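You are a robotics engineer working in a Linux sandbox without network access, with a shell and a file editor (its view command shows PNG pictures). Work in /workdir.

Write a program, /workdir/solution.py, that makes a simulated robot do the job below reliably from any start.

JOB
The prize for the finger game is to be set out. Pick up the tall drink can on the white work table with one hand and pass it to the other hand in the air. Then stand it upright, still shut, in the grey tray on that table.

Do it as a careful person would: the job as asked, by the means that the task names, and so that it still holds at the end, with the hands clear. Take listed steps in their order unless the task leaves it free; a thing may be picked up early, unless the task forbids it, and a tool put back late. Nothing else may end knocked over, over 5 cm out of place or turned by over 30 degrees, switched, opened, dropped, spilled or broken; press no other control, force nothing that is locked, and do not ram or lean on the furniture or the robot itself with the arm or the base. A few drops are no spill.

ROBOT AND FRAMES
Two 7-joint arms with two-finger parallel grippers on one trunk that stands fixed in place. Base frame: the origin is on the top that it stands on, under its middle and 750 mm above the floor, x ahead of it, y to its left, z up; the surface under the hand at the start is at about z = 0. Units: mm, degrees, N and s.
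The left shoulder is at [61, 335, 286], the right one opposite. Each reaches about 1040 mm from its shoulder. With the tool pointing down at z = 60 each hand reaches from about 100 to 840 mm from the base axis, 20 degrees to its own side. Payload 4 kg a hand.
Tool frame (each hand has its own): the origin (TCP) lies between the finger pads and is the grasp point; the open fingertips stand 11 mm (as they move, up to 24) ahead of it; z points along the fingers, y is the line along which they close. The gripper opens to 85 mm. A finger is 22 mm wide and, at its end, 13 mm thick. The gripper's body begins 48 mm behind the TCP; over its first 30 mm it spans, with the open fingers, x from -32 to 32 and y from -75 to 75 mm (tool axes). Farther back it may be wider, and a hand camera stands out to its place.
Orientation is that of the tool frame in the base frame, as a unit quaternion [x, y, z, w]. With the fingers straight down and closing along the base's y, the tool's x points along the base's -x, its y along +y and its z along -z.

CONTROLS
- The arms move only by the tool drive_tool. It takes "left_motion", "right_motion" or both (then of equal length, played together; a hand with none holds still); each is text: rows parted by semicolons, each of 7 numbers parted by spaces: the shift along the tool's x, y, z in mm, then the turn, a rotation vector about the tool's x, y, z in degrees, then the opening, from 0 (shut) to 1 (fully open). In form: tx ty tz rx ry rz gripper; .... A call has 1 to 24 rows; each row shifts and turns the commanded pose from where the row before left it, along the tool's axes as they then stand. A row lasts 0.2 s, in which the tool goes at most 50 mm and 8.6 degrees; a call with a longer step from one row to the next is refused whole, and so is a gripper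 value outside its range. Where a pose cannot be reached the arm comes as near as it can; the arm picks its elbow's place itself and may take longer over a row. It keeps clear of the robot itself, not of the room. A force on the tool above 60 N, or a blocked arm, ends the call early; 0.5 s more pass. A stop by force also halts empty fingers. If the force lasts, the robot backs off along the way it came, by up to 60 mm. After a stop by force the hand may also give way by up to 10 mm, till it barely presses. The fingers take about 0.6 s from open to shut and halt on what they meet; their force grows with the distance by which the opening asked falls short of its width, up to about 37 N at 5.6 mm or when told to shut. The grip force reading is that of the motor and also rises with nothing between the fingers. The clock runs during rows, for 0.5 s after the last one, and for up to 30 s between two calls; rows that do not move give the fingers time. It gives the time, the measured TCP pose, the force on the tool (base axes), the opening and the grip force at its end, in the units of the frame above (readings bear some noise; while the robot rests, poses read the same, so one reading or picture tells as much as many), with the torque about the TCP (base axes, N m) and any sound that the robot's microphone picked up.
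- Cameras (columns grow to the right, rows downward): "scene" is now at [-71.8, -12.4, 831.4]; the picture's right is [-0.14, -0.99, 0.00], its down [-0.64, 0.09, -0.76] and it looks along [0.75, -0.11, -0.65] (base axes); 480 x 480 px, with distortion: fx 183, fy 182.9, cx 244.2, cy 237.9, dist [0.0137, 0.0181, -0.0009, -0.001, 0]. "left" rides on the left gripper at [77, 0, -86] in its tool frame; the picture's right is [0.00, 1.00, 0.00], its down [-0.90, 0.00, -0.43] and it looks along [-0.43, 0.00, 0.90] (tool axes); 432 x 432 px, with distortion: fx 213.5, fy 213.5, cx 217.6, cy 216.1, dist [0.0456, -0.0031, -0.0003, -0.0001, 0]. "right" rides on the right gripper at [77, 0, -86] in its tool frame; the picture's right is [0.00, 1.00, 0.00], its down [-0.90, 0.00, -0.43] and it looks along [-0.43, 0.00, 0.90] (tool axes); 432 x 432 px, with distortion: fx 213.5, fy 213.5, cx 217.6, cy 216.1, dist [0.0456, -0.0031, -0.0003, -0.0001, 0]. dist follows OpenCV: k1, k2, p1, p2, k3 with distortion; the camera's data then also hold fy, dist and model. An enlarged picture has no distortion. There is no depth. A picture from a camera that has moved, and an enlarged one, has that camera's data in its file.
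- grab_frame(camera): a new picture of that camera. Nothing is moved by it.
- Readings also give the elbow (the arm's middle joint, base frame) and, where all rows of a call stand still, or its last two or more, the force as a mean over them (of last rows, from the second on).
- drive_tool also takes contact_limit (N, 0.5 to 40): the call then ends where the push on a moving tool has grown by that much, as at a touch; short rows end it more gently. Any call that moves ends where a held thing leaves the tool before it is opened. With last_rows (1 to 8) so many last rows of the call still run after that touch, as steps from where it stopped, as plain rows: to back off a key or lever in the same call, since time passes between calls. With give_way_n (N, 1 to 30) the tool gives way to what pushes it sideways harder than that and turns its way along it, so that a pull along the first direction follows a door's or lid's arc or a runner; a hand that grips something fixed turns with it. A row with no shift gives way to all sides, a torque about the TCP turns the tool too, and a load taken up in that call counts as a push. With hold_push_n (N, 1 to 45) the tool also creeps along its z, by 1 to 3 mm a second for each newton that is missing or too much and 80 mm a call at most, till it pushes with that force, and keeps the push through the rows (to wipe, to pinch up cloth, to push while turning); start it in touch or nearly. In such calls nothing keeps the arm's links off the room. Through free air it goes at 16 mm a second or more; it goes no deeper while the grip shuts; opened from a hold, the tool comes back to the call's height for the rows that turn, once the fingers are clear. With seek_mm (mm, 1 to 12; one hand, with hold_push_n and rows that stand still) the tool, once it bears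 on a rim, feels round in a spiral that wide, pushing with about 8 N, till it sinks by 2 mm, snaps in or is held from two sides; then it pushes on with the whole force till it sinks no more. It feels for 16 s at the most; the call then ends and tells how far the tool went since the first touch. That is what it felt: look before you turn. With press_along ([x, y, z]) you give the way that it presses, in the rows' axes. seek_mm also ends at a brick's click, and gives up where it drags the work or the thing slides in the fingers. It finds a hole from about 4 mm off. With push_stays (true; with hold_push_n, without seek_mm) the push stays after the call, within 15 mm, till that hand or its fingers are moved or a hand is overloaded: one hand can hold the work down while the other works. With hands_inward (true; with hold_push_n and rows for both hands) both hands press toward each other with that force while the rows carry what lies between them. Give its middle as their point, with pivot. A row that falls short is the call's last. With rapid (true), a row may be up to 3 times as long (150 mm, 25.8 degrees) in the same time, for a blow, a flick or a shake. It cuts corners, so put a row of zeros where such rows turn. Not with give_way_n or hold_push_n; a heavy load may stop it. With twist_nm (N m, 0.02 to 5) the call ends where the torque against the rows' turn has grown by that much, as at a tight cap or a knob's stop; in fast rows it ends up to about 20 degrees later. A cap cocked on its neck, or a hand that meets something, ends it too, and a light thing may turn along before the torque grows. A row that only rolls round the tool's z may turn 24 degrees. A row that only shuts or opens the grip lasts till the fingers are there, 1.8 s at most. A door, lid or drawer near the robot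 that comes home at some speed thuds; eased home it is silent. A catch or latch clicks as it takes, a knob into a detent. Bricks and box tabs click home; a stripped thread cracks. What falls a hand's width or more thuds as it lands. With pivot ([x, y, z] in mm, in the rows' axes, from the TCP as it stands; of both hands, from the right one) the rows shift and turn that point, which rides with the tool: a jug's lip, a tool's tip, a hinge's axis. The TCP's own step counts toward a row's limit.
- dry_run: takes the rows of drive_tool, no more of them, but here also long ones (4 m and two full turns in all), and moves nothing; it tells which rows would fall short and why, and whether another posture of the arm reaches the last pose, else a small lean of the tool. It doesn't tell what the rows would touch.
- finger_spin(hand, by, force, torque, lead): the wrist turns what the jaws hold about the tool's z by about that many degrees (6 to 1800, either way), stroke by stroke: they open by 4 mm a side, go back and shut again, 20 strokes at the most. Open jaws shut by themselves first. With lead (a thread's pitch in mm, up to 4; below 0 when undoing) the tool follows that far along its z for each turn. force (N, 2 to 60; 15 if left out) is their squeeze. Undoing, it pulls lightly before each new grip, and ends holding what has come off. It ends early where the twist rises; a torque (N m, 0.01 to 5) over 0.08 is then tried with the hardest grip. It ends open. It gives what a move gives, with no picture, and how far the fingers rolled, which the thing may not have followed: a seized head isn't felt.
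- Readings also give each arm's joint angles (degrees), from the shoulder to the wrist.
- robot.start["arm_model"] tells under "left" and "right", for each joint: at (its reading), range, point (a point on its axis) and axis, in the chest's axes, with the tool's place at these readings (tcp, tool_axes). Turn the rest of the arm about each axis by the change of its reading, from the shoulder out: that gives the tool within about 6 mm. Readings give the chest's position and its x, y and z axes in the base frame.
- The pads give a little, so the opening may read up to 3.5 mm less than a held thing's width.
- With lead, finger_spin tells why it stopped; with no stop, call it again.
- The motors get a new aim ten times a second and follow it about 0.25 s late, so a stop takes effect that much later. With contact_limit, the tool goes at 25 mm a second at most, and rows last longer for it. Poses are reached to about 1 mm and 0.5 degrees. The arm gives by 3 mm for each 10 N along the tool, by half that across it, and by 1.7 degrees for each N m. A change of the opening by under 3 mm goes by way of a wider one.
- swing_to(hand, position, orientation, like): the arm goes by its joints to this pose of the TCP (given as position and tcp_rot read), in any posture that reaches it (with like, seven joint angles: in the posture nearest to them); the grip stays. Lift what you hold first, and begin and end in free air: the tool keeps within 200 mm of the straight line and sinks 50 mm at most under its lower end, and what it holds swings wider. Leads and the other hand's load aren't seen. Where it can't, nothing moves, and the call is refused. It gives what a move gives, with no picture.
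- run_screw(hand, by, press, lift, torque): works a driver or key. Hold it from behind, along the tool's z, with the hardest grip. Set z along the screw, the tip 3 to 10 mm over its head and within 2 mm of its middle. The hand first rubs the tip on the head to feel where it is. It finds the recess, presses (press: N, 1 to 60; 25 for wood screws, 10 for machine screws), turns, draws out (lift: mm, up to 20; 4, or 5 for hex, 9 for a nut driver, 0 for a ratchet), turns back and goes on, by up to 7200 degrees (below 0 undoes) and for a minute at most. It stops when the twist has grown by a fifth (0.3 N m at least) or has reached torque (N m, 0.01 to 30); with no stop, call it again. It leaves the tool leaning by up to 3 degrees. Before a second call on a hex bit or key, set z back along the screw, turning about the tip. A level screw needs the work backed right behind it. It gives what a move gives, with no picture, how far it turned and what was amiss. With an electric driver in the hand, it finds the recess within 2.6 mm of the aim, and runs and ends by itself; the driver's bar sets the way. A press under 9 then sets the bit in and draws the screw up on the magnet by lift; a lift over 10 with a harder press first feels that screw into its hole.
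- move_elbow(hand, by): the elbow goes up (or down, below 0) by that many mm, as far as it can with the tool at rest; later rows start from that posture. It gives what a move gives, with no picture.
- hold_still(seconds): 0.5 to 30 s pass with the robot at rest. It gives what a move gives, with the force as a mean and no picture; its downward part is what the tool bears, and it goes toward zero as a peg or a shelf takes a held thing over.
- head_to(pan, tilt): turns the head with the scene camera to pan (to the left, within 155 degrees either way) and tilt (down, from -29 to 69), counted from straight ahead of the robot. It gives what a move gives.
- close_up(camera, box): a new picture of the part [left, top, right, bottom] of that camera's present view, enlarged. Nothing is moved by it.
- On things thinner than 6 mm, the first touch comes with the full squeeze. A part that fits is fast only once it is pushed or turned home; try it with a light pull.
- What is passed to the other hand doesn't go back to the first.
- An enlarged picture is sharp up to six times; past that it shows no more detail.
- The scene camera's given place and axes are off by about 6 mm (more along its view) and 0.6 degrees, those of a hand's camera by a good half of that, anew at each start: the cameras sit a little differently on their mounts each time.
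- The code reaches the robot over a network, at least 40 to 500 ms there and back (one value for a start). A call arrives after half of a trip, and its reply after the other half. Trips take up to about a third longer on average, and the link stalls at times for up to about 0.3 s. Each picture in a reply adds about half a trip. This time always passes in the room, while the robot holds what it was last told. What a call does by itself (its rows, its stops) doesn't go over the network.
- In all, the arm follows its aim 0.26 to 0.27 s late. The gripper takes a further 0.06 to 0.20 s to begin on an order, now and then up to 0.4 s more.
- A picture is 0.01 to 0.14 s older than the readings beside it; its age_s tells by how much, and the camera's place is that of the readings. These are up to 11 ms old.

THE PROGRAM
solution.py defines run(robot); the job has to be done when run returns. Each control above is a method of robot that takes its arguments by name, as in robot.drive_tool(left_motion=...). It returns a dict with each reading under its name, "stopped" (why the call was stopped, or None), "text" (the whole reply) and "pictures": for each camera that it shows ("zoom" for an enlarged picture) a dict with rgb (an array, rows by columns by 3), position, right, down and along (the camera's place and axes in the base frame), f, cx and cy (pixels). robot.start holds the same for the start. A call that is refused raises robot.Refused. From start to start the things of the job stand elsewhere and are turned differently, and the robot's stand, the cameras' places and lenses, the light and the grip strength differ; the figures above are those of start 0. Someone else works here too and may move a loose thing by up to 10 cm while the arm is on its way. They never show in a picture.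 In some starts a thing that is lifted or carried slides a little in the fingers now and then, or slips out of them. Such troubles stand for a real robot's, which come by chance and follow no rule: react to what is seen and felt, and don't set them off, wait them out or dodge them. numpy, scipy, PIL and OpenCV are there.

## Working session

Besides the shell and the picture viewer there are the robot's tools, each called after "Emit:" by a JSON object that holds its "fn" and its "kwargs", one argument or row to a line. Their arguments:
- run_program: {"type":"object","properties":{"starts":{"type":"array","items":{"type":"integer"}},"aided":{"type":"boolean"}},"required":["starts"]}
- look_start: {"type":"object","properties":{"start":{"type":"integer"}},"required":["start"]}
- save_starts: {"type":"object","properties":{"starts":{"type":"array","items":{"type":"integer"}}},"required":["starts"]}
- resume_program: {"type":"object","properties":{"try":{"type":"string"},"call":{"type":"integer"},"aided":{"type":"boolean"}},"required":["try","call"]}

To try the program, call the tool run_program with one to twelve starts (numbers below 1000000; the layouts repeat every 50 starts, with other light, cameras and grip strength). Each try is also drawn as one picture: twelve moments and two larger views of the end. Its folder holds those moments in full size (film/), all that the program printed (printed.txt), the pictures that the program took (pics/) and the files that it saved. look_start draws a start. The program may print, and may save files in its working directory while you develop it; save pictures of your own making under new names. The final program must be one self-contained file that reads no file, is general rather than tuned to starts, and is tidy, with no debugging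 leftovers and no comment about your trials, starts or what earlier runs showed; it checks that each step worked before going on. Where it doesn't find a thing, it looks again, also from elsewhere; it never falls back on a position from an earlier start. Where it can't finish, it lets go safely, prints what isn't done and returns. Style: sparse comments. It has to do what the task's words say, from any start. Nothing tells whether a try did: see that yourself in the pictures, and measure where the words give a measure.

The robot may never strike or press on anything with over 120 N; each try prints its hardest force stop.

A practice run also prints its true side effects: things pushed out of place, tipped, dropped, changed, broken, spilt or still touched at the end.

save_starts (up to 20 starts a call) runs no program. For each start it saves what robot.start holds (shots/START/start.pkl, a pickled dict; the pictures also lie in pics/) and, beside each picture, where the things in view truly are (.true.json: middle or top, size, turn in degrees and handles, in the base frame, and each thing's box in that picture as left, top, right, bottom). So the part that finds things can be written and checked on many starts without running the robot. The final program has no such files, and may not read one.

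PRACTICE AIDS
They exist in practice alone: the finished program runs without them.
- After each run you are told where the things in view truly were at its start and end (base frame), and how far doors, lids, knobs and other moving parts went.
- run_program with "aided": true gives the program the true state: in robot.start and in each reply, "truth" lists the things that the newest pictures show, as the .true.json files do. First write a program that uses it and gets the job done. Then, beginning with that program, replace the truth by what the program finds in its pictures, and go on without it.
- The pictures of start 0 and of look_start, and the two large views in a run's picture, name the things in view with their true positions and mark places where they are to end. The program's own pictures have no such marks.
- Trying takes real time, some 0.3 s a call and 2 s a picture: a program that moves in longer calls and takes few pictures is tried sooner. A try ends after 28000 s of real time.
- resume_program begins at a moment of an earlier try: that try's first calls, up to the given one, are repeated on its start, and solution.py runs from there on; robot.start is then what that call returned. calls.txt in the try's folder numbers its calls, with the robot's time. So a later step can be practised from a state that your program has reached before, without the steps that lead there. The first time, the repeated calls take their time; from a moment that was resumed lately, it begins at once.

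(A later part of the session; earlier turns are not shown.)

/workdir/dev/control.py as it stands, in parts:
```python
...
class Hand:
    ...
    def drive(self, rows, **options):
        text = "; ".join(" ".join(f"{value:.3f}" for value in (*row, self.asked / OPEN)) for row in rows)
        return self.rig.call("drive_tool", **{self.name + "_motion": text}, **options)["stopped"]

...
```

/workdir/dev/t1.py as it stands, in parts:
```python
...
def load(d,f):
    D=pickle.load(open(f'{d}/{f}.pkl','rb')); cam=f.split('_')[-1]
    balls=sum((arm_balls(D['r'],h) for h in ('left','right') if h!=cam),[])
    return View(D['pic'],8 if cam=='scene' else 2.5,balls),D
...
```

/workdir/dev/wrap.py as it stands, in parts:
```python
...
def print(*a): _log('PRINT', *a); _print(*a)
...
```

```bash
cd /workdir/dev; python sum.py ../runs/010_* | cut -c1-1300; head -1 ../runs/010_start51/log.txt; f(){ sed 's/ tray=[^ ]*//; s/drive_tool//' | cut -c1-190; }; grep -A22 "forced drop" ../runs/010_start51/log.txt | f; echo; tail -14 ../runs/010_start58/log.txt | f
```

```text
010_start102 gf23 can4 tray9 follow4 held4 | PRINT forced drop | PRINT Taking it up again: the can slid down to the table in the left hand.
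010_start118 gf26 can4 tray4 follow4 held8 | #73 t=90,-49,168] F=[-0.1,0.2,-1] op=84.8 gf=0.0 q=[8,57,-17,115,36,-65,7] can=[631,-152,33]t90 tray=[588,85,3]97.0  heard: thud | PRINT forced drop | PRINT Taking it up again: the can slipped out of the left hand. | #90 swin#90 swing_to REFUSED it found no way there; nothing moved | #91 swin#91 swing_to REFUSED it found no way there; nothing moved | #92 swin#92 swing_to REFUSED it found no way there; nothing moved | #93 swin#93 swing_to REFUSED it found no way there; nothing moved | #113 swi#113 swing_to REFUSED it found no way there; nothing moved | PRINT Taking it up again: swing_to was refused: it found no way there; nothing moved. | TILT v23 held [587,-162,215] t92.6 err=[0,6,-4] tt=88 h=85 m=0.49 1.6s | v23 slide hNone->85 t92.6
010_start51 gf35 can12 tray6 follow4 held2 | #42 t=647] F=[-0.6,-0.2,-0.2] op=85.3 gf=0.0 q=[-24,52,-23,88,121,-60,-50] can=[735,-105,32]t90 tray=[588,27,3]10.0  heard: thud | PRINT forced drop | PRINT Taking it up again: the can slipped out of the right hand. | v10 can [726,-105,40] t92.7 err=[-9,0,8] tt=90 m=0.66 2.0s | #58 swin#58 swing_to REFUSED it found no way there; nothing moved | #59 swin#59 swing_to REFUSED it found no way there; nothing moved | #60 swin#60 swing_to REFUSED it found no way there; nothing moved | #61 swin#61 swing_to REFUSED it found no way there; nothing moved | #62 swin#62 swing_to REFUSED it found no way there; nothing moved | PRINT Not done: the can was not passed from hand to hand or stood in the tray, as the fallen can is out of reach.
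010_start54 gf29 can6 tray11 follow4 held9 | #32 t=48.7 drive_tool right n=STOP stopped in row 6 (right hand): the held thing left the tool; the commanded pose is now the measured one | PRINT Taking it up again: the can slipped out of the right hand. | v15 slide h129->163 t0.9 | v21 slide h162->94 t1.9
010_start55 gf23 can5 tray5 follow9 held7 | #73 t=97.2 dri TRAY [510. 111.]->[520. 101.] | PRINT forced drop | PRINT Taking it up again: the can slipped out of the left hand. | #90 swin#90 swing_to REFUSED it found no way there; nothing moved | v21 follow [563,30,48] t81.1 err=[-5,7,-3] tt=78 sh=0.76 m=0.46 d=5 | v22 follow [566,32,49] t82.0 err=[-2,9,-2] tt=78 sh=0.44 m=0.36 d=4 | v23 slide hNone->80 t5.4
010_start56 gf30 can5 tray9 follow6 held5 | PRINT Taking it up again: the can slipped out of the right hand. | v16 slide h133->165 t1.4 | PRINT Taking it up again: the can slipped out of the right hand. | #107 t=122.1 drive_tool right STOP stopped in row 7 (right hand): the held thing left the tool; the commanded pose is now the measured one | PRINT Taking it up again: the can slipped out of the right hand. | v32 slide h133->141 t2.5 | v36 slide h141->92 t4.3
010_start58 gf31 can14 tray7 follow4 held5 | #74 t=11-150,99] F=[0,0.5,-0.2] op=85.4 gf=0.0 q=[19,56,-23,88,34,-7,-5] can=[650,-237,33]t90 tray=[510,161,3]-90.0  heard: thud | PRINT forced drop | PRINT Taking it up again: the can slipped out of the left hand. | v17 can [646,-228,43] t94.6 err=[-6,7,11] tt=90 m=0.71 2.8s | TILT v17 can [646,-228,43] t94.6 err=[-6,7,11] tt=90 m=0.71 2.8s | #92 swin#92 swing_to REFUSED it found no way there; nothing moved | #93 swin#93 swing_to REFUSED it found no way there; nothing moved | #94 swin#94 swing_to REFUSED it found no way there; nothing moved | #95 swin#95 swing_to REFUSED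 it found no way there; nothing moved | #96 swin#96 swing_to REFUSED it found no way there; nothing moved | PRINT Not done: the can was not stood in the tray, as the fallen can is out of reach.
010_start59 gf36 can5 tray7 follow12 held6 | v03 follow [676,-30,85] t0.0 err=[-5,11,1] tt=0 sh=0.96 m=0.58 d=42 | PRINT Taking it up again: the can is not where it was.
/workdir/runs/010_start51
PRINT forced drop
PRINT Taking it up again: the can slipped out of the right hand.
#47 t=69.8 hold_still right n=1 ask=0.0 p=[629,-155,197] F=[-1.2,-0.8,0.2] op=55.2 gf=0.1 q=[-24,52,-23,88,121,-60,-50] can=[735,-105,32]t90 
#48 t=71.8  right n=4 ask=85.0 p=[629,-155,197] F=[-0.1,0.2,-1] op=85.1 gf=0.0 q=[-24,52,-23,88,121,-60,-50] can=[735,-105,32]t90 
#49 t=73.8  right n=6 ask=85.0 p=[620,-210,222] F=[0,0.2,0.4] op=85.1 gf=0.0 q=[-30,50,-22,86,125,-67,-52] can=[735,-105,32]t90 
#50 t=75.4  right n=4 ask=85.0 p=[606,-290,258] F=[-0.3,-0.1,0.1] op=85.1 gf=0.1 q=[-36,48,-18,82,128,-78,-55] can=[735,-105,32]t90 
#51 t=78.1  right n=10 ask=85.0 p=[560,-271,320] F=[0.3,0.2,0] op=85.1 gf=0.0 q=[-38,12,-22,125,90,-40,-54] can=[735,-105,32]t90 
#52 t=79.0  left n=1 ask=85.0 p=[500,250,300] F=[0.3,0.7,0.3] op=85.1 gf=0.0 q=[-32,22,-2,127,97,-70,-33] can=[735,-105,32]t90 
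#53 t=80.3 head_to right n=1 ask=0.0 p=[560,-270,320] F=[-0.4,0.3,0.5] op=85.1 gf=0.0 q=[-38,12,-22,125,90,-40,-54] can=[735,-105,32]t90 
   v10 can [726,-105,40] t92.7 err=[-9,0,8] tt=90 m=0.66 2.0s
   v11 tray [584,32] 9 err=[-4,5] -1.0
   spot [632,-152]
#58 swing_to REFUSED it found no way there; nothing moved
#59 swing_to REFUSED it found no way there; nothing moved
#60 swing_to REFUSED it found no way there; nothing moved
#61 swing_to REFUSED it found no way there; nothing moved
#62 swing_to REFUSED it found no way there; nothing moved
#63 t=87.0  right n=4 ask=85.0 p=[560,-270,320] F=[0.3,0.6,-1] op=85.1 gf=0.1 q=[-38,12,-22,125,90,-40,-54] can=[735,-105,32]t90 
#64 t=88.6  left n=4 ask=85.0 p=[500,250,300] F=[-0.7,-0.1,-0.2] op=85.1 gf=0.1 q=[-32,22,-2,127,97,-70,-33] can=[735,-105,32]t90 
PRINT Not done: the can was not passed from hand to hand or stood in the tray, as the fallen can is out of reach.

#85 t=139.1  left n=9 ask=85.0 p=[499,250,300] F=[-0.5,-0.9,-0.4] op=85.2 gf=0.0 q=[-79,72,-98,127,48,16,24] can=[652,-235,32]t90 
#86 t=140.6 head_to right n=1 ask=0.0 p=[560,-270,320] F=[-1,0,-0.1] op=85.3 gf=0.1 q=[-76,44,-91,123,76,9,-29] can=[652,-235,32]t90 
   v17 can [646,-228,43] t94.6 err=[-6,7,11] tt=90 m=0.71 2.8s
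   v18 tray [512,168] 89 err=[2,7] -1.0
   spot [620,-112]
#91 t=149.0  right n=6 ask=85.0 p=[490,-410,401] F=[0,-0.3,0.1] op=85.3 gf=0.0 q=[-94,68,-123,112,51,50,5] can=[652,-235,32]t90 
#92 swing_to REFUSED it found no way there; nothing moved
#93 swing_to REFUSED it found no way there; nothing moved
#94 swing_to REFUSED it found no way there; nothing moved
#95 swing_to REFUSED it found no way there; nothing moved
#96 swing_to REFUSED it found no way there; nothing moved
#97 t=152.7  right n=4 ask=85.0 p=[490,-409,401] F=[-0.1,-0.1,0.4] op=85.3 gf=0.0 q=[-94,68,-123,112,51,50,5] can=[652,-235,32]t90 
#98 t=154.4  left n=4 ask=85.0 p=[499,250,299] F=[0,0.2,-0.3] op=85.2 gf=0.1 q=[-79,72,-98,127,48,16,24] can=[652,-235,32]t90 
PRINT Not done: the can was not stood in the tray, as the fallen can is out of reach.
```

```bash
cd /workdir/dev; f(){ sed 's/ tray=[^ ]*//; s/drive_tool//; s/ q=\[[^]]*\]//; s/; the commanded.*//' | cut -c1-170; }; grep -v "follow\|ask=85\|head_to\|tray\b \[\|spot" ../runs/010_start56/log.txt | f | sed -n 2,75p; echo; grep -v "follow\|ask=85\|head_to\|tray\b \[\|spot" ../runs/010_start54/log.txt | f | sed -n 4,30p
```

```text
#2 t=12.0 swing_to right n=1 ask=0.0 p=[560,-270,320] F=[-0.6,0.5,0.4] op=85.3 gf=0.1 can=[642,-195,84]t0 
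#4 t=22.6 swing_to left n=1 ask=0.0 p=[500,250,300] F=[0.7,0.1,-0.3] op=85.2 gf=0.1 can=[642,-195,84]t0 
   v01 can [646,-194,84] t0.0 err=[4,1,0] tt=0 m=0.71 0.6s
#26 t=40.7  right n=4 ask=61.3 p=[645,-196,131] F=[-1.4,1.1,2.8] op=65.4 gf=11.7 can=[644,-196,84]t1 
#27 t=42.4  right n=4 ask=58.0 p=[644,-196,131] F=[-1.2,1.3,2.3] op=64.8 gf=23.0 can=[643,-196,84]t1 
   v07 held [645,-196,83] t0.5 err=[2,0,-1] tt=1 h=132 m=0.41 0.9s
#31 t=46.0  right n=7 ask=58.0 p=[645,-197,195] F=[-0.1,0.2,-4.9] op=64.8 gf=22.6 can=[644,-197,148]t1 
   v08 held [647,-196,145] t1.3 err=[3,1,-3] tt=1 h=134 m=0.42 1.0s
#35 t=50.0  right n=8 ask=58.0 p=[618,-157,197] F=[-0.3,0.2,0.4] op=66.6 gf=0.0 can=[627,-153,85]t2 
PRINT Taking it up again: the can slipped out of the right hand.
#36 t=52.1 hold_still right n=1 ask=0.0 p=[618,-157,196] F=[-0.3,0.8,0] op=58.2 gf=0.0 can=[626,-155,84]t0 
   v09 can [630,-154,84] t0.0 err=[4,1,0] tt=0 m=0.72 0.5s
#63 t=78.0  right n=4 ask=61.3 p=[629,-157,133] F=[-2.4,1.3,2] op=64.9 gf=9.8 can=[629,-156,84]t1 
#64 t=79.7  right n=4 ask=58.0 p=[629,-157,133] F=[-1.4,0.8,-0.1] op=64.4 gf=18.5 can=[629,-157,84]t0 
#65 t=81.2  right n=4 ask=54.7 p=[628,-157,133] F=[0.1,0.2,-0.5] op=63.9 gf=29.5 can=[629,-157,84]t0 
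   v15 held [631,-156,84] t0.4 err=[2,1,0] tt=0 h=133 m=0.46 0.8s
#69 t=84.6  right n=7 ask=54.7 p=[629,-158,196] F=[0.2,-0.4,-5] op=63.4 gf=28.5 can=[629,-158,118]t0 
   v16 held [632,-157,115] t1.4 err=[3,1,-2] tt=0 h=165 m=0.41 1.1s
#73 t=88.0  right n=4 ask=54.7 p=[632,-154,228] F=[0.1,-0.6,0.9] op=54.0 gf=0.0 can=[636,-158,85]t1 
PRINT Taking it up again: the can slipped out of the right hand.
#74 t=90.2 hold_still right n=1 ask=0.0 p=[632,-154,227] F=[-0.3,0.8,-0.9] op=54.0 gf=0.1 can=[637,-159,84]t0 
   v17 can [642,-157,84] t0.0 err=[5,2,0] tt=0 m=0.73 0.5s
#101 t=114.8  right n=4 ask=61.3 p=[639,-161,132] F=[-1.5,0.9,2.4] op=64.1 gf=8.4 can=[639,-160,84]t1 
#102 t=116.5  right n=4 ask=58.0 p=[640,-161,132] F=[-2,1.4,3.3] op=64.1 gf=17.6 can=[640,-160,84]t1 
#103 t=117.9  right n=4 ask=54.7 p=[640,-161,132] F=[-0.8,1.4,3] op=63.6 gf=28.9 can=[640,-160,84]t1 
   v23 held [642,-160,84] t0.4 err=[2,-0,-0] tt=1 h=132 m=0.45 1.2s
#107 t=122.1  right n=7 ask=54.7 p=[641,-161,195] F=[-0.5,-1.1,-1] op=55.3 gf=0.0 can=[644,-157,84]t0 STOP stopped in row 7 (right hand): the held thing left the tool
PRINT Taking it up again: the can slipped out of the right hand.
#108 t=124.3 hold_still right n=1 ask=0.0 p=[641,-161,195] F=[-0.1,-0.2,0.2] op=55.3 gf=0.0 can=[644,-157,84]t0 
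   v24 can [649,-156,84] t0.0 err=[5,1,0] tt=0 m=0.74 0.6s
#135 t=149.8  right n=4 ask=61.3 p=[644,-158,131] F=[-0.7,2,1.6] op=63.6 gf=8.1 can=[645,-157,84]t0 
#136 t=151.4  right n=4 ask=58.0 p=[644,-158,131] F=[-0.8,1,0.6] op=63.4 gf=20.0 can=[645,-157,84]t0 
#137 t=152.9  right n=4 ask=54.7 p=[644,-158,131] F=[-1.4,0.4,1.2] op=63.4 gf=29.5 can=[645,-157,84]t0 
   v30 held [647,-157,84] t0.4 err=[2,0,0] tt=0 h=131 m=0.46 1.0s
#141 t=156.6  right n=7 ask=54.7 p=[645,-159,193] F=[0.2,0,-4.9] op=63.4 gf=30.1 can=[646,-158,146]t1 
   v31 held [648,-158,144] t0.7 err=[2,0,-2] tt=1 h=133 m=0.46 0.9s
#145 t=160.7  right n=8 ask=54.7 p=[619,-158,197] F=[-0.2,0.8,-5] op=63.2 gf=30.3 can=[620,-157,146]t2 
   v32 held [621,-157,140] t2.5 err=[1,-1,-3] tt=3 h=141 m=0.48 0.8s
   v33 held [621,-158,140] t2.2 err=[1,-2,-3] tt=3 h=140 m=0.52 1.2s
   v34 held [621,-160,140] t1.8 err=[1,-4,-3] tt=3 h=141 m=0.54 1.1s
   v35 held [621,-157,139] t4.0 err=[1,-1,-4] tt=3 h=141 m=0.47 1.1s
#161 t=177.8  left n=4 ask=61.3 p=[621,-160,147] F=[0.3,1.2,0.4] op=64.1 gf=7.9 can=[620,-156,143]t3 
#162 t=179.5  left n=4 ask=58.0 p=[621,-159,147] F=[-0.1,1.8,0] op=64.1 gf=20.9 can=[619,-156,143]t3 
#163 t=180.9  left n=4 ask=54.7 p=[621,-159,147] F=[0.3,0.8,-0.5] op=62.6 gf=27.8 can=[620,-156,143]t3 
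   v36 held [621,-157,138] t4.3 err=[1,-1,-4] tt=3 h=92 m=0.58 1.5s
#170 t=190.3  left n=3 ask=54.7 p=[620,-153,169] F=[0,0.1,-5.1] op=63.2 gf=28.6 can=[619,-149,165]t2 
   v37 held [621,-152,163] t1.7 err=[2,-3,-3] tt=2 h=90 m=0.59 1.1s
#174 t=194.5  left n=9 ask=54.7 p=[588,12,168] F=[-0.6,1,-5.1] op=63.2 gf=27.8 can=[586,15,164]t1 
   v38 held [589,12,161] t0.6 err=[2,-3,-3] tt=1 h=91 m=0.58 1.2s
#178 t=198.0  left n=4 ask=54.7 p=[571,90,167] F=[-0.7,1,-5.5] op=63.2 gf=28.3 can=[569,93,163]t1 
   v39 held [572,90,160] t0.5 err=[3,-3,-3] tt=1 h=90 m=0.57 1.3s
#182 t=206.1  left n=24 ask=54.7 p=[571,90,96] F=[0.5,0,-4.1] op=63.2 gf=28.6 can=[569,93,93]t1 
#183 t=207.5  left n=5 ask=54.7 p=[571,89,92] F=[0.5,-0.9,-2.6] op=63.2 gf=28.5 can=[569,92,88]t1 STOP stopped in row 4 (left hand): the force on the tool changed by as m
   v41 held [572,89,85] t1.0 err=[3,-3,-3] tt=1 h=91 m=0.58 1.3s
#190 t=217.3 hold_still right n=1 ask=0.0 p=[594,-293,259] F=[1.1,0,-0.2] op=84.9 gf=0.1 can=[570,92,88]t0 
   v43 can [575,93,86] t0.0 err=[5,1,-2] tt=0 m=0.75 0.5s
PRINT The can was passed from the right hand to the left and stands in the tray.

   v01 can [686,-14,85] t0.0 err=[-2,-2,1] tt=0 m=0.71 0.7s
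#26 t=41.5  right n=4 ask=61.3 p=[685,-16,132] F=[-0.7,1.3,1.4] op=64.7 gf=10.0 can=[689,-12,84]t1 
#27 t=43.1  right n=4 ask=58.0 p=[685,-17,131] F=[-1.5,0.6,0.5] op=64.7 gf=17.0 can=[689,-13,84]t0 
#28 t=44.5  right n=4 ask=54.7 p=[686,-17,132] F=[-0.8,0,1.8] op=64.2 gf=27.8 can=[690,-13,84]t0 
   v07 held [688,-15,88] t1.1 err=[-2,-2,4] tt=0 h=128 m=0.52 1.3s
#32 t=48.7  right n=6 ask=54.7 p=[683,-17,191] F=[0.4,-0.1,0.5] op=54.2 gf=0.1 can=[690,-14,84]t0 STOP stopped in row 6 (right hand): the held thing left the tool
PRINT Taking it up again: the can slipped out of the right hand.
#33 t=50.8 hold_still right n=1 ask=0.0 p=[683,-17,191] F=[0.2,0.1,0.4] op=54.2 gf=0.0 can=[690,-14,84]t0 
   v08 can [688,-17,85] t0.0 err=[-2,-3,1] tt=0 m=0.69 0.7s
#60 t=77.3  right n=4 ask=61.3 p=[688,-18,133] F=[-1.6,0.7,1.2] op=63.9 gf=7.6 can=[691,-15,84]t1 
#61 t=78.9  right n=4 ask=58.0 p=[688,-19,133] F=[-0.7,1.5,-0.3] op=63.4 gf=18.4 can=[691,-15,84]t1 
#62 t=81.1  right n=4 ask=54.7 p=[688,-18,132] F=[-1.2,-1.5,3.3] op=63.4 gf=28.0 can=[691,-15,84]t1 
   v14 held [690,-17,87] t1.2 err=[-1,-2,3] tt=1 h=129 m=0.51 0.9s
#66 t=85.1  right n=6 ask=54.7 p=[685,-20,192] F=[-0.1,-0.9,-6.3] op=63.4 gf=27.2 can=[692,-12,108]t1 
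   v15 held [691,-16,112] t0.9 err=[-1,-4,4] tt=1 h=163 m=0.60 1.2s
#70 t=88.2  right n=4 ask=54.7 p=[686,-19,227] F=[0.3,-0.1,-4.3] op=63.4 gf=27.8 can=[693,-11,143]t1 
   v16 held [692,-14,148] t0.7 err=[-1,-3,5] tt=1 h=163 m=0.60 1.4s
#74 t=92.6  right n=7 ask=54.7 p=[619,-137,225] F=[0.4,0.1,-4.9] op=63.4 gf=28.1 can=[620,-126,142]t1 
   v17 held [620,-131,147] t0.6 err=[-0,-6,5] tt=1 h=163 m=0.64 1.4s
   v18 held [620,-130,147] t0.6 err=[-0,-5,5] tt=1 h=163 m=0.65 1.2s
   v19 held [619,-131,148] t1.2 err=[-1,-6,6] tt=1 h=161 m=0.62 1.3s
   v20 held [620,-127,148] t1.5 err=[-0,-2,6] tt=1 h=162 m=0.52 1.2s
#90 t=109.3  left n=4 ask=61.3 p=[620,-129,156] F=[0.9,0.7,-0.7] op=64.4 gf=8.2 can=[619,-127,142]t1 
#91 t=111.0  left n=4 ask=58.0 p=[620,-129,156] F=[1.2,1.3,0.1] op=64.1 gf=19.2 can=[619,-127,142]t1 
#92 t=112.4  left n=4 ask=54.7 p=[620,-129,156] F=[1.1,0.4,1.1] op=64.1 gf=27.5 can=[619,-127,142]t1 
   v21 held [619,-128,144] t1.9 err=[-0,-1,3] tt=1 h=94 m=0.61 1.2s
#99 t=120.9  left n=2 ask=54.7 p=[616,-128,172] F=[-0.8,0.2,-5.1] op=64.1 gf=28.2 can=[616,-126,158]t1 
```

```bash
cd /workdir/dev; python - <<'E'
import pickle,numpy as np
np.set_printoptions(precision=1,suppress=True,linewidth=200)
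for i in (0,7,19):
    s=pickle.load(open(f'../shots/{i}/start.pkl','rb'))
    for h in ('left','right'):
        m=s['arm_model'][h]; P=np.array(m['point']); 
        print(i,h,s['chest position'],P[1],[round(np.linalg.norm(P[a]-P[b])) for a,b in ((1,3),(3,5))],round(np.linalg.norm(P[5]-m['tcp'])))
E
grep -h "fall short" -r ../runs/*/log.txt ../runs/*/printed.txt | head -3 | cut -c1-400; grep -A14 "^#11[0-3] " ../runs/010_start118/log.txt | sed 's/ tray=[^ ]*//; s/drive_tool//' | cut -c1-170 | head -24
```

```text
0 left [0.1, -0.0, 285.8] [ 60.6 335.3   0. ] [421, 314] 310
0 right [0.1, -0.0, 285.8] [  58.4 -335.1    0. ] [421, 314] 310
7 left [-0.0, -0.0, 285.8] [ 60.7 335.3   0. ] [421, 314] 310
7 right [-0.0, -0.0, 285.8] [  57.2 -334.6    0. ] [421, 314] 310
19 left [-0.0, 0.0, 285.9] [ 58.9 335.3   0. ] [421, 314] 310
19 right [-0.0, 0.0, 285.9] [  59.6 -335.4    0. ] [421, 314] 310
left hand would fall short: row 1, 2 (row 1: joint 4 at its end (1 is at the shoulder); short by 542.0 mm and 0.0 degrees; another posture of the arm reaches the last pose)
#110 t=135.9  left n=4 ask=61.3 p=[631,-148,39] F=[2.2,1.8,-0.2] op=64.9 gf=11.7 q=[50,72,14,32,3,69,34] can=[633,-151,32]t90 
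#111 t=137.6  left n=4 ask=58.0 p=[630,-148,39] F=[1.4,1.4,1.4] op=64.2 gf=24.3 q=[50,72,14,32,3,69,34] can=[633,-151,32]t90 
#112 t=141.0  left n=13 ask=58.0 p=[578,-169,220] F=[0.1,-0.3,-4.8] op=64.2 gf=23.8 q=[53,63,14,20,4,92,34] can=[581,-172,213]t90 
#113 swing_to REFUSED it found no way there; nothing moved
PRINT Taking it up again: swing_to was refused: it found no way there; nothing moved.
#114 t=142.9  right n=6 ask=85.0 p=[557,-279,319] F=[-7,-15.2,4.2] op=81.3 gf=0.1 q=[-78,43,-90,124,65,6,-18] can=[591,-160,201]t89 
#115 t=144.0 head_to right n=1 ask=0.0 p=[557,-276,316] F=[-4.3,-8.5,-4.1] op=86.0 gf=0.1 q=[-77,42,-89,124,66,5,-18] can=[587,-168,219]t88 
   v23 held [587,-162,215] t92.6 err=[0,6,-4] tt=88 h=85 m=0.49 1.6s
#120 t=150.9  left n=18 ask=58.0 p=[577,86,169] F=[0.3,0.4,-4.3] op=64.2 gf=24.3 q=[-44,91,-66,124,38,-32,62] can=[582,80,172]t3 
   v24 held [582,79,169] t2.0 err=[-0,-1,-3] tt=2 h=84 m=0.76 1.1s
   v25 tray [584,84] 95 err=[-4,-1] -2.0
#124 t=158.6  left n=24 ask=58.0 p=[577,86,98] F=[0.7,-1,-5.1] op=64.2 gf=24.2 q=[-46,102,-62,120,48,-29,64] can=[581,80,101]t2 
#125 t=160.5  left n=8 ask=58.0 p=[576,85,86] F=[0.8,-0.1,-4] op=64.2 gf=23.9 q=[-46,104,-62,119,49,-29,64] can=[580,79,89]t2 STOP stopped in row 6 (left hand): the force
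   v26 held [581,78,85] t1.6 err=[1,-1,-4] tt=2 h=85 m=0.78 0.9s
   v27 tray [584,84] 96 err=[-4,-1] -1.0
#129 t=164.2  left n=4 ask=85.0 p=[576,85,86] F=[-0.7,0.7,0.4] op=85.3 gf=0.1 q=[-46,104,-62,119,49,-29,64] can=[583,81,88]t0 
#130 t=166.3  left n=7 ask=85.0 p=[540,134,90] F=[0.4,-0.8,-0.5] op=85.3 gf=0.1 q=[-56,104,-60,124,55,-25,63] can=[583,81,88]t0 
#131 t=168.3  left n=7 ask=85.0 p=[489,207,251] F=[-0.2,-0.3,0.7] op=85.3 gf=0.0 q=[-73,83,-77,138,46,-14,49] can=[583,81,88]t0 
```

```bash
cd /workdir/dev && wc -l *.py && cat control.py
```

```text
    53 base.py
    23 brief.py
   432 control.py
   813 full.py
    44 kin.py
     2 modes1.py
     8 mont.py
    46 stress.py
    30 sum.py
    25 t1.py
    14 t2.py
    17 t3.py
     3 t4.py
    20 t5.py
    13 t6.py
    43 t7.py
    12 t8.py
    16 t9.py
    21 v0.py
   393 vision.py
    62 wrap.py
  2090 total


class Mishap(Exception):
    """A step went wrong; the job goes on from what the cameras show."""


class DeadEnd(Exception):
    """The job cannot be finished."""


def tool_frame(toward, pitch, axis=UP):
    """Tool axes that face along toward, dipped by pitch to the can's foot, the camera by its top."""
    cos, sin = np.cos(np.radians(pitch)), np.sin(np.radians(pitch))
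    x, z = sin * toward + cos * axis, cos * toward - sin * axis
    return np.column_stack([x, np.cross(z, x), z])


def turn_between(tool, other):
    return np.degrees(Rotation.from_matrix(tool.T @ other).as_rotvec())


class Rig:
    """The robot's controls and its latest readings."""

    def __init__(self, robot):
        self.robot, self.readings, self.hands = robot, dict(robot.start), []
        self.head = View(robot.start["pictures"]["scene"], 8.0)

    def call(self, control, **arguments):
        try:
            reply = getattr(self.robot, control)(**arguments)
        except self.robot.Refused as refusal:
            raise Mishap(f"{control} was refused: {refusal}") from None
        self.readings.update(reply)
        return reply

    def turn_head(self, pan):
        self.call("head_to", pan=pan, tilt=48)
        self.head = View(self.call("grab_frame", camera="scene")["pictures"]["scene"], 8.0)

    def balls(self, camera):
        return [ball for hand in self.hands for ball in hand.balls(own=hand.name == camera)]

    def hand_view(self, camera):
        return View(self.call("grab_frame", camera=camera)["pictures"][camera], 2.5, self.balls(camera))

    def views(self, around=(640, 0, 40), radius=600):
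        """Both hand cameras, and the head camera enlarged around a point."""
        around = np.asarray(around, float)
        half = min(radius * self.head.focus[0] / self.head.depth(around), min(self.head.shape) / 2)
        middle = np.clip(self.head.project(around), half, np.array(self.head.shape[::-1]) - half)
        box = [int(edge) for edge in (*(middle - half), *(middle + half))]
        zoom = self.call("close_up", camera="scene", box=box)["pictures"]["zoom"]
        return [View(zoom, 8.0, self.balls("scene")), self.hand_view("left"), self.hand_view("right")]


class Hand:
    def __init__(self, rig, name, grip_height, pitch, lookout, posture):
        self.rig, self.name, self.side = rig, name, 1 if name == "left" else -1
        self.grip_height, self.pitch, self.lookout, self.posture = grip_height, pitch, lookout, posture
        self.shoulder = np.array([61.0, 335.0 * self.side, 286.0])
        self.asked, self.load = OPEN, None
        rig.hands.append(self)

    def reading(self, key):
        return self.rig.readings[f"{self.name}_{key}"]

    @property
    def tcp(self):
        return np.array(self.reading("position"), float)

    @property
    def tool(self):
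        return Rotation.from_quat(self.reading("tcp_rot")).as_matrix()

    @property
    def heading(self):
        return bearing(np.cross(UP, self.tool[:, 1]))

    @property
    def gripping(self):
        return self.asked < OPEN and self.reading("gripper_force") > 3 and self.reading("opening") > self.asked + 0.7

    @property
    def can(self):
        return Can(self.tcp + self.tool @ self.load.middle, self.tool @ self.load.axis)

    def note_load(self, can):
        self.load = Can((can.middle - self.tcp) @ self.tool, can.axis @ self.tool)

    def balls(self, own):
        """Balls that cover the fingers and the load and, for other cameras than its own, the hand and forearm."""
        tcp, tool = self.tcp, self.tool
        parts = [([0, side * y, z], radius) for side in (1, -1)
                 for y, z, radius in ((48, 2, 24), (56, -22, 27), (60, -50, 34), (20, -62, 42))]
        if not own:
            parts += [([0, 0, -back], 58) for back in range(80, 311, 33)] + [([70, 0, -100], 55)]
        balls = [(tcp + tool @ place, radius) for place, radius in parts]
        if not own:
            balls += [(point, 62) for point in np.linspace(tcp - 310 * tool[:, 2], self.reading("elbow"), 9)]
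        if self.load is not None:
            balls += [(point, 46) for point in self.can.at([15, 50, 85, 120, 155])]
        return balls

    def heading_for(self, place):
        """A heading that is easy on the arm: turned inward the more, the nearer the place."""
        way = place[:2] - self.shoulder[:2]
        return bearing(way) - self.side * np.clip((1000 - np.linalg.norm(way)) / 15, 5, 35)

    def pose_for(self, foot, heading):
        """The pose in which the held can is upright with its foot at this point."""
        pitch = np.degrees(np.arctan2(-self.load.axis[2], self.load.axis[0]))
        tool = tool_frame(level(heading), np.clip(pitch, 3, 55))
        return foot - tool @ self.load.at(0), tool

    def drive(self, rows, **options):
        text = "; ".join(" ".join(f"{value:.3f}" for value in (*row, self.asked / OPEN)) for row in rows)
        return self.rig.call("drive_tool", **{self.name + "_motion": text}, **options)["stopped"]

    def move(self, tcp, tool=None, step=30.0, touch=None):
        """Go in a straight line. With touch (N), stop at a contact and tell whether there was one."""
        tool = self.tool if tool is None else tool
        options = {} if touch is None else {"contact_limit": touch}
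        count = 1 + int(max(np.linalg.norm(tcp - self.tcp) / step, np.linalg.norm(turn_between(self.tool, tool)) / 5))
        for left_over in range(count, 0, -24):
            shift, turn = (tcp - self.tcp) / left_over, turn_between(self.tool, tool) / left_over
            rows = [(*(shift @ self.tool @ Rotation.from_rotvec(np.radians(row * turn)).as_matrix()), *turn)
                    for row in range(min(left_over, 24))]
            stopped = self.drive(rows, **options)
            if self.load is not None and not self.gripping:
                raise Mishap(f"the can slipped out of the {self.name} hand")
            if stopped and touch is not None:
                return True
            if stopped:
                raise Mishap(f"the {self.name} hand was stopped: {stopped}")
        self.check_arrival(tcp, tool)
        return False

    def reach(self, point, tool, distance):
        """Go to this distance short of a point, feeling the way when near; False if something is in the way."""
        aim = point - distance * tool[:, 2]
        if distance > 30:
            return not self.move(aim, tool, step=22)
        if self.move(aim, tool, step=6, touch=4):
            if np.linalg.norm(aim - self.tcp) > 9:
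                return False
            self.move(self.tcp - 3 * tool[:, 2])
        return True

    def swing(self, tcp, tool, like=None):
        options = {} if like is None else {"like": like}
        self.rig.call("swing_to", hand=self.name, position=tcp.tolist(),
                      orientation=Rotation.from_matrix(tool).as_quat().tolist(), **options)
        self.check_arrival(tcp, tool)

    def check_arrival(self, tcp, tool):
        if np.linalg.norm(tcp - self.tcp) > 10 or np.linalg.norm(turn_between(self.tool, tool)) > 5:
            raise Mishap(f"the {self.name} hand fell short of its aim")

    def grasp(self, can, **options):
        """Shut in steps till the grip is firm; grippers differ in strength."""
        for self.asked in SQUEEZES:
            self.drive([[0] * 6] * 4, **options)
            if self.reading("gripper_force") > FIRM:
                break
        if not self.gripping or abs(self.reading("opening") - 2 * CAN_RADIUS) > 7:
            raise Mishap(f"the {self.name} hand did not get hold of the can")
        self.note_load(can)

    def let_go(self):
        self.asked, self.load = OPEN, None
        for _ in range(3):
            self.drive([[0] * 6] * 4)
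            if self.reading("opening") > OPEN - 4:
                return
        raise Mishap(f"the {self.name} hand did not open")

    def back_off(self):
        """Draw the open fingers off the can, then rise above it."""
        if self.tcp[2] < HOVER_HEIGHT - 10:
            self.move(self.tcp - 60 * self.tool[:, 2], step=10)
            clear = self.tcp - 90 * self.tool[:, 2]
            self.move(np.append(clear[:2], max(clear[2], HOVER_HEIGHT)))

    def go_to_lookout(self, shift=(0, 0, 0)):
        """Take the pose from which the camera overlooks the table; shift is ahead, outward, up."""
        place, heading, pitch = self.lookout
        tcp, tool = np.add(place, np.multiply(shift, [1, self.side, 1.0])), tool_frame(level(heading), pitch)
        if np.linalg.norm(turn_between(self.tool, tool)) < 70:
            self.move(tcp, tool)
        else:
            self.move(np.append(self.tcp[:2], max(self.tcp[2], 330)))
            self.swing(tcp, tool, self.posture)


class Job:
    def __init__(self, robot):
        self.rig = Rig(robot)
        # The right hand holds the can near its top, which leaves its middle to the left.
        self.right = Hand(self.rig, "right", 129.0, 25.0, ([560, -270, 320], 35, 30), [-25, 35, -20, 130, 45, -50, 0])
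        self.left = Hand(self.rig, "left", 85.0, 12.0, ([500, 250, 300], -55, 20), [-25, 45, -10, 125, 70, -60, 10])
        self.hands = (self.right, self.left)
        self.passed = False
        self.tray = self.spot = None

    def do(self):
        for _ in range(ATTEMPTS):
            try:
                self.get_ready()
                if not self.passed:
                    self.pick_up(self.right)
                    self.hand_over()
                elif self.left.load is None:
                    self.pick_up(self.left)
                self.stand_in_tray()
                self.check_result()
                return
            except Mishap as mishap:
                print(f"Taking it up again: {mishap}.")
        raise DeadEnd("too many attempts failed")

    def get_ready(self):
        """From any state: only the left hand keeps the can, and only after the pass."""
        for hand in (self.left, self.right):
            keeps = hand.load is not None and hand.gripping and self.passed == (hand is self.left)
            if hand.asked < OPEN and not keeps:
                self.rig.call("hold_still", seconds=1.5)
                hand.let_go()
            if hand.load is None:
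                hand.back_off()
        if self.right.load is not None:
            self.put_aside(self.right)
        for hand in self.hands:
            if hand.load is None:
                hand.go_to_lookout()
        self.rig.turn_head(0)

    def search(self, finder, name, views):
        """Find a thing in the views, or else from other places; gives it and the views that show it."""
        lookouts = [((0, 0, 0), 0), ((-70, 70, 80), 0), ((130, 20, 40), -15), ((-130, 20, 60), 15)]
        while True:
            found = finder(views)
            if found is not None:
                return found, views
            if not lookouts:
                raise DeadEnd(f"the {name} is nowhere to be seen")
            shift, pan = lookouts.pop(0)
            for hand in self.hands:
                if hand.load is None:
                    hand.go_to_lookout(shift)
            self.rig.turn_head(pan)
            views = self.rig.views()

    def locate_tray(self, views):
        self.tray, views = self.search(lambda views: find_tray(views, self.tray), "tray", views)
        return views

    def pick_up(self, hand):
        can, views = self.search(find_can, "can", self.rig.views())
        views = self.locate_tray(views)
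        self.spot = free_spot(views, self.tray, can)
        other = self.left if hand is self.right else self.right
        if np.linalg.norm(other.tcp[:2] - can.middle[:2]) < 200:
            other.go_to_lookout((-70, 140, 80))
        if can.tilt > 45:
            self.pick_up_lying(hand, can)
            return
        tool = tool_frame(level(hand.heading_for(can.middle)), hand.pitch)
        above = can.at(hand.grip_height) - 110 * tool[:, 2]
        hand.move(np.append(above[:2], HOVER_HEIGHT), tool)
        self.close_in(hand, can, standing, hand.grip_height, tool, (110, 55, 2))

    def close_in(self, hand, can, prior, height, tool, distances):
        """Approach in stages with a look before each, and grasp."""
        can = self.follow(can, prior, 25)
        for distance in distances:
            if not hand.reach(can.at(height), tool, distance):
                raise Mishap(f"the {hand.name} hand met something on its way to the can")
            can = self.follow(can, prior, 11)
        hand.grasp(can)

    def follow(self, can, prior, tolerance):
        views = self.rig.views(can.middle, 330)
        seen, share = fit_can(views, can, prior)
        if share < 0.25 or match(views, seen) < 0.3 or np.linalg.norm(seen.middle - can.middle) > tolerance:
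            raise Mishap("the can is not where it was")
        return seen

    def pick_up_lying(self, hand, can):
        """Take a fallen can by its middle from above and turn it upright in the air."""
        axis = unit(can.axis * [1, 1, 0])
        sideways = np.cross(UP, axis) * np.sign(np.cross(UP, axis) @ (can.middle - hand.shoulder))
        for pitch, lean in ((15, 0.0), (15, 0.3), (35, 0.0), (35, 0.3), (4, 0.3)):
            tool = tool_frame(unit(lean * sideways - UP), pitch, axis)
            try:
                hand.swing(can.middle - 200 * tool[:, 2], tool)
                break
            except Mishap:
                continue
        else:
            raise DeadEnd("the fallen can is out of reach")
        self.close_in(hand, can, lying, CAN_HEIGHT / 2, tool, (130, 70, 8))
        hand.move(hand.tcp - 190 * tool[:, 2], step=15)
        hand.swing(*hand.pose_for(np.append(self.spot, 150), hand.heading_for(self.spot)), hand.posture)
        if hand is self.right:
            raise Mishap("the can has to be stood down and taken by its top")

    def measure(self, hand):
        """See how the can sits in the fingers now."""
        for _ in range(2):
            views = self.rig.views(hand.can.middle, 330)
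            if not hand.gripping:
                raise Mishap(f"the can slipped out of the {hand.name} hand")
            can = find_held_can(views, hand.tcp, hand.tool, hand.can)
            if can is not None:
                hand.note_load(can)
                return views
        raise Mishap(f"the can is not to be seen in the {hand.name} hand")

    def carry(self, hand, place, height, heading):
        """Bring the can upright over a place in short legs, making up for any slide after each."""
        for _ in range(12):
            views = self.measure(hand)
            if hand.can.lowest < 15 and hand.can.height_of(hand.tcp) > SHOULDER - 4:
                hand.let_go()
                raise Mishap(f"the can slid down to the table in the {hand.name} hand")
            foot = hand.can.at(0)
            way = place - foot[:2]
            low = hand.can.lowest < height - 10
            _, tool = hand.pose_for(foot, heading)
            if not low and np.linalg.norm(way) < 10 and np.linalg.norm(turn_between(hand.tool, tool)) < 4:
                return views
            share = 0.0 if low else 170 / max(np.linalg.norm(way), 170)
            aim = np.append(foot[:2] + share * way, height)
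            hand.move(*hand.pose_for(aim, hand.heading + share * (heading - hand.heading)), step=10 if low else 20)
        raise Mishap(f"the can does not stay put in the {hand.name} hand")

    def hand_over(self):
        giver, taker = self.right, self.left
        for _ in range(4):
            self.carry(giver, self.spot, PASS_HEIGHT, GIVE_HEADING)
            if self.reach_under(taker, giver):
                break
            taker.back_off()
        else:
            raise Mishap("the can does not stay put in the right hand")
        taker.grasp(giver.can, give_way_n=3)
        giver.let_go()
        if not taker.gripping:
            raise Mishap("the can slipped out at the pass")
        self.passed = True
        giver.back_off()

    def reach_under(self, taker, giver):
        """Put the open fingers round the can below the other hand; False if it slid meanwhile."""
        for distance in (120, 55, 2):
            can = giver.can
            toward = unit(level(TAKE_HEADING) - (level(TAKE_HEADING) @ can.axis) * can.axis)
            tool = tool_frame(toward, taker.pitch, can.axis)
            height = min(can.height_of(giver.tcp) - HAND_GAP, taker.grip_height + 5)
            if not taker.reach(can.at(height), tool, distance):
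                return False
            self.measure(giver)
            if giver.can.lowest < PASS_HEIGHT - 18 or np.linalg.norm(giver.can.at(height) - can.at(height)) > 10:
                return False
        return True

    def stand_in_tray(self):
        hand = self.left
        for _ in range(4):
            views = self.carry(hand, self.tray.middle, CROSSING_HEIGHT, hand.heading_for(self.tray.middle))
            self.locate_tray(views)
            if np.linalg.norm(self.tray.middle - hand.can.at(0)[:2]) < 22:
                break
        else:
            raise Mishap("the tray does not stay put")
        views = self.lower(hand, TRAY_FLOOR)
        self.locate_tray(views)
        if self.tray.depth_of(hand.can.at(0)) < CAN_RADIUS + 8:
            raise Mishap("the tray is no longer under the can")
        hand.let_go()
        hand.back_off()

    def lower(self, hand, floor):
        """Lower the can till it bears on the floor."""
        for _ in range(3):
            touched = hand.move(hand.tcp - (hand.can.lowest - floor + 14) * UP, step=3, touch=4)
            views = self.measure(hand)
            if hand.can.tilt > 11:
                raise Mishap("the can leans too much to stand")
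            if touched and hand.can.lowest < floor + 12:
                return views
        raise Mishap("the can does not come to bear where it should")

    def put_aside(self, hand):
        self.carry(hand, self.spot, PASS_HEIGHT, hand.heading_for(self.spot))
        self.lower(hand, 0.0)
        hand.let_go()
        hand.back_off()

    def check_result(self):
        self.rig.call("hold_still", seconds=1.0)
        can, views = self.search(find_can, "can", self.rig.views(np.append(self.tray.middle, 40), 330))
        self.locate_tray(views)
        if can.tilt > 10 or self.tray.depth_of(can.middle) < CAN_RADIUS - 5:
            raise Mishap("the can does not stand in the tray")

    def give_up(self):
        """Set down what is held where it is, and clear the hands."""
        for hand in self.hands:
            try:
                if hand.load is not None and hand.gripping:
                    hand.move(hand.tcp - (hand.can.lowest + 14) * UP, step=3, touch=4)
            except Mishap as mishap:
                print(f"While setting the can down: {mishap}.")
            try:
                hand.let_go()
                hand.back_off()
            except Mishap as mishap:
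                print(f"While clearing the hands: {mishap}.")


def run(robot):
    job = Job(robot)
    try:
        job.do()
    except DeadEnd as reason:
        job.give_up()
        undone = "stood in the tray" if job.passed else "passed from hand to hand or stood in the tray"
        print(f"Not done: the can was not {undone}, as {reason}.")
    else:
        print("The can was passed from the right hand to the left and stands in the tray.")
```

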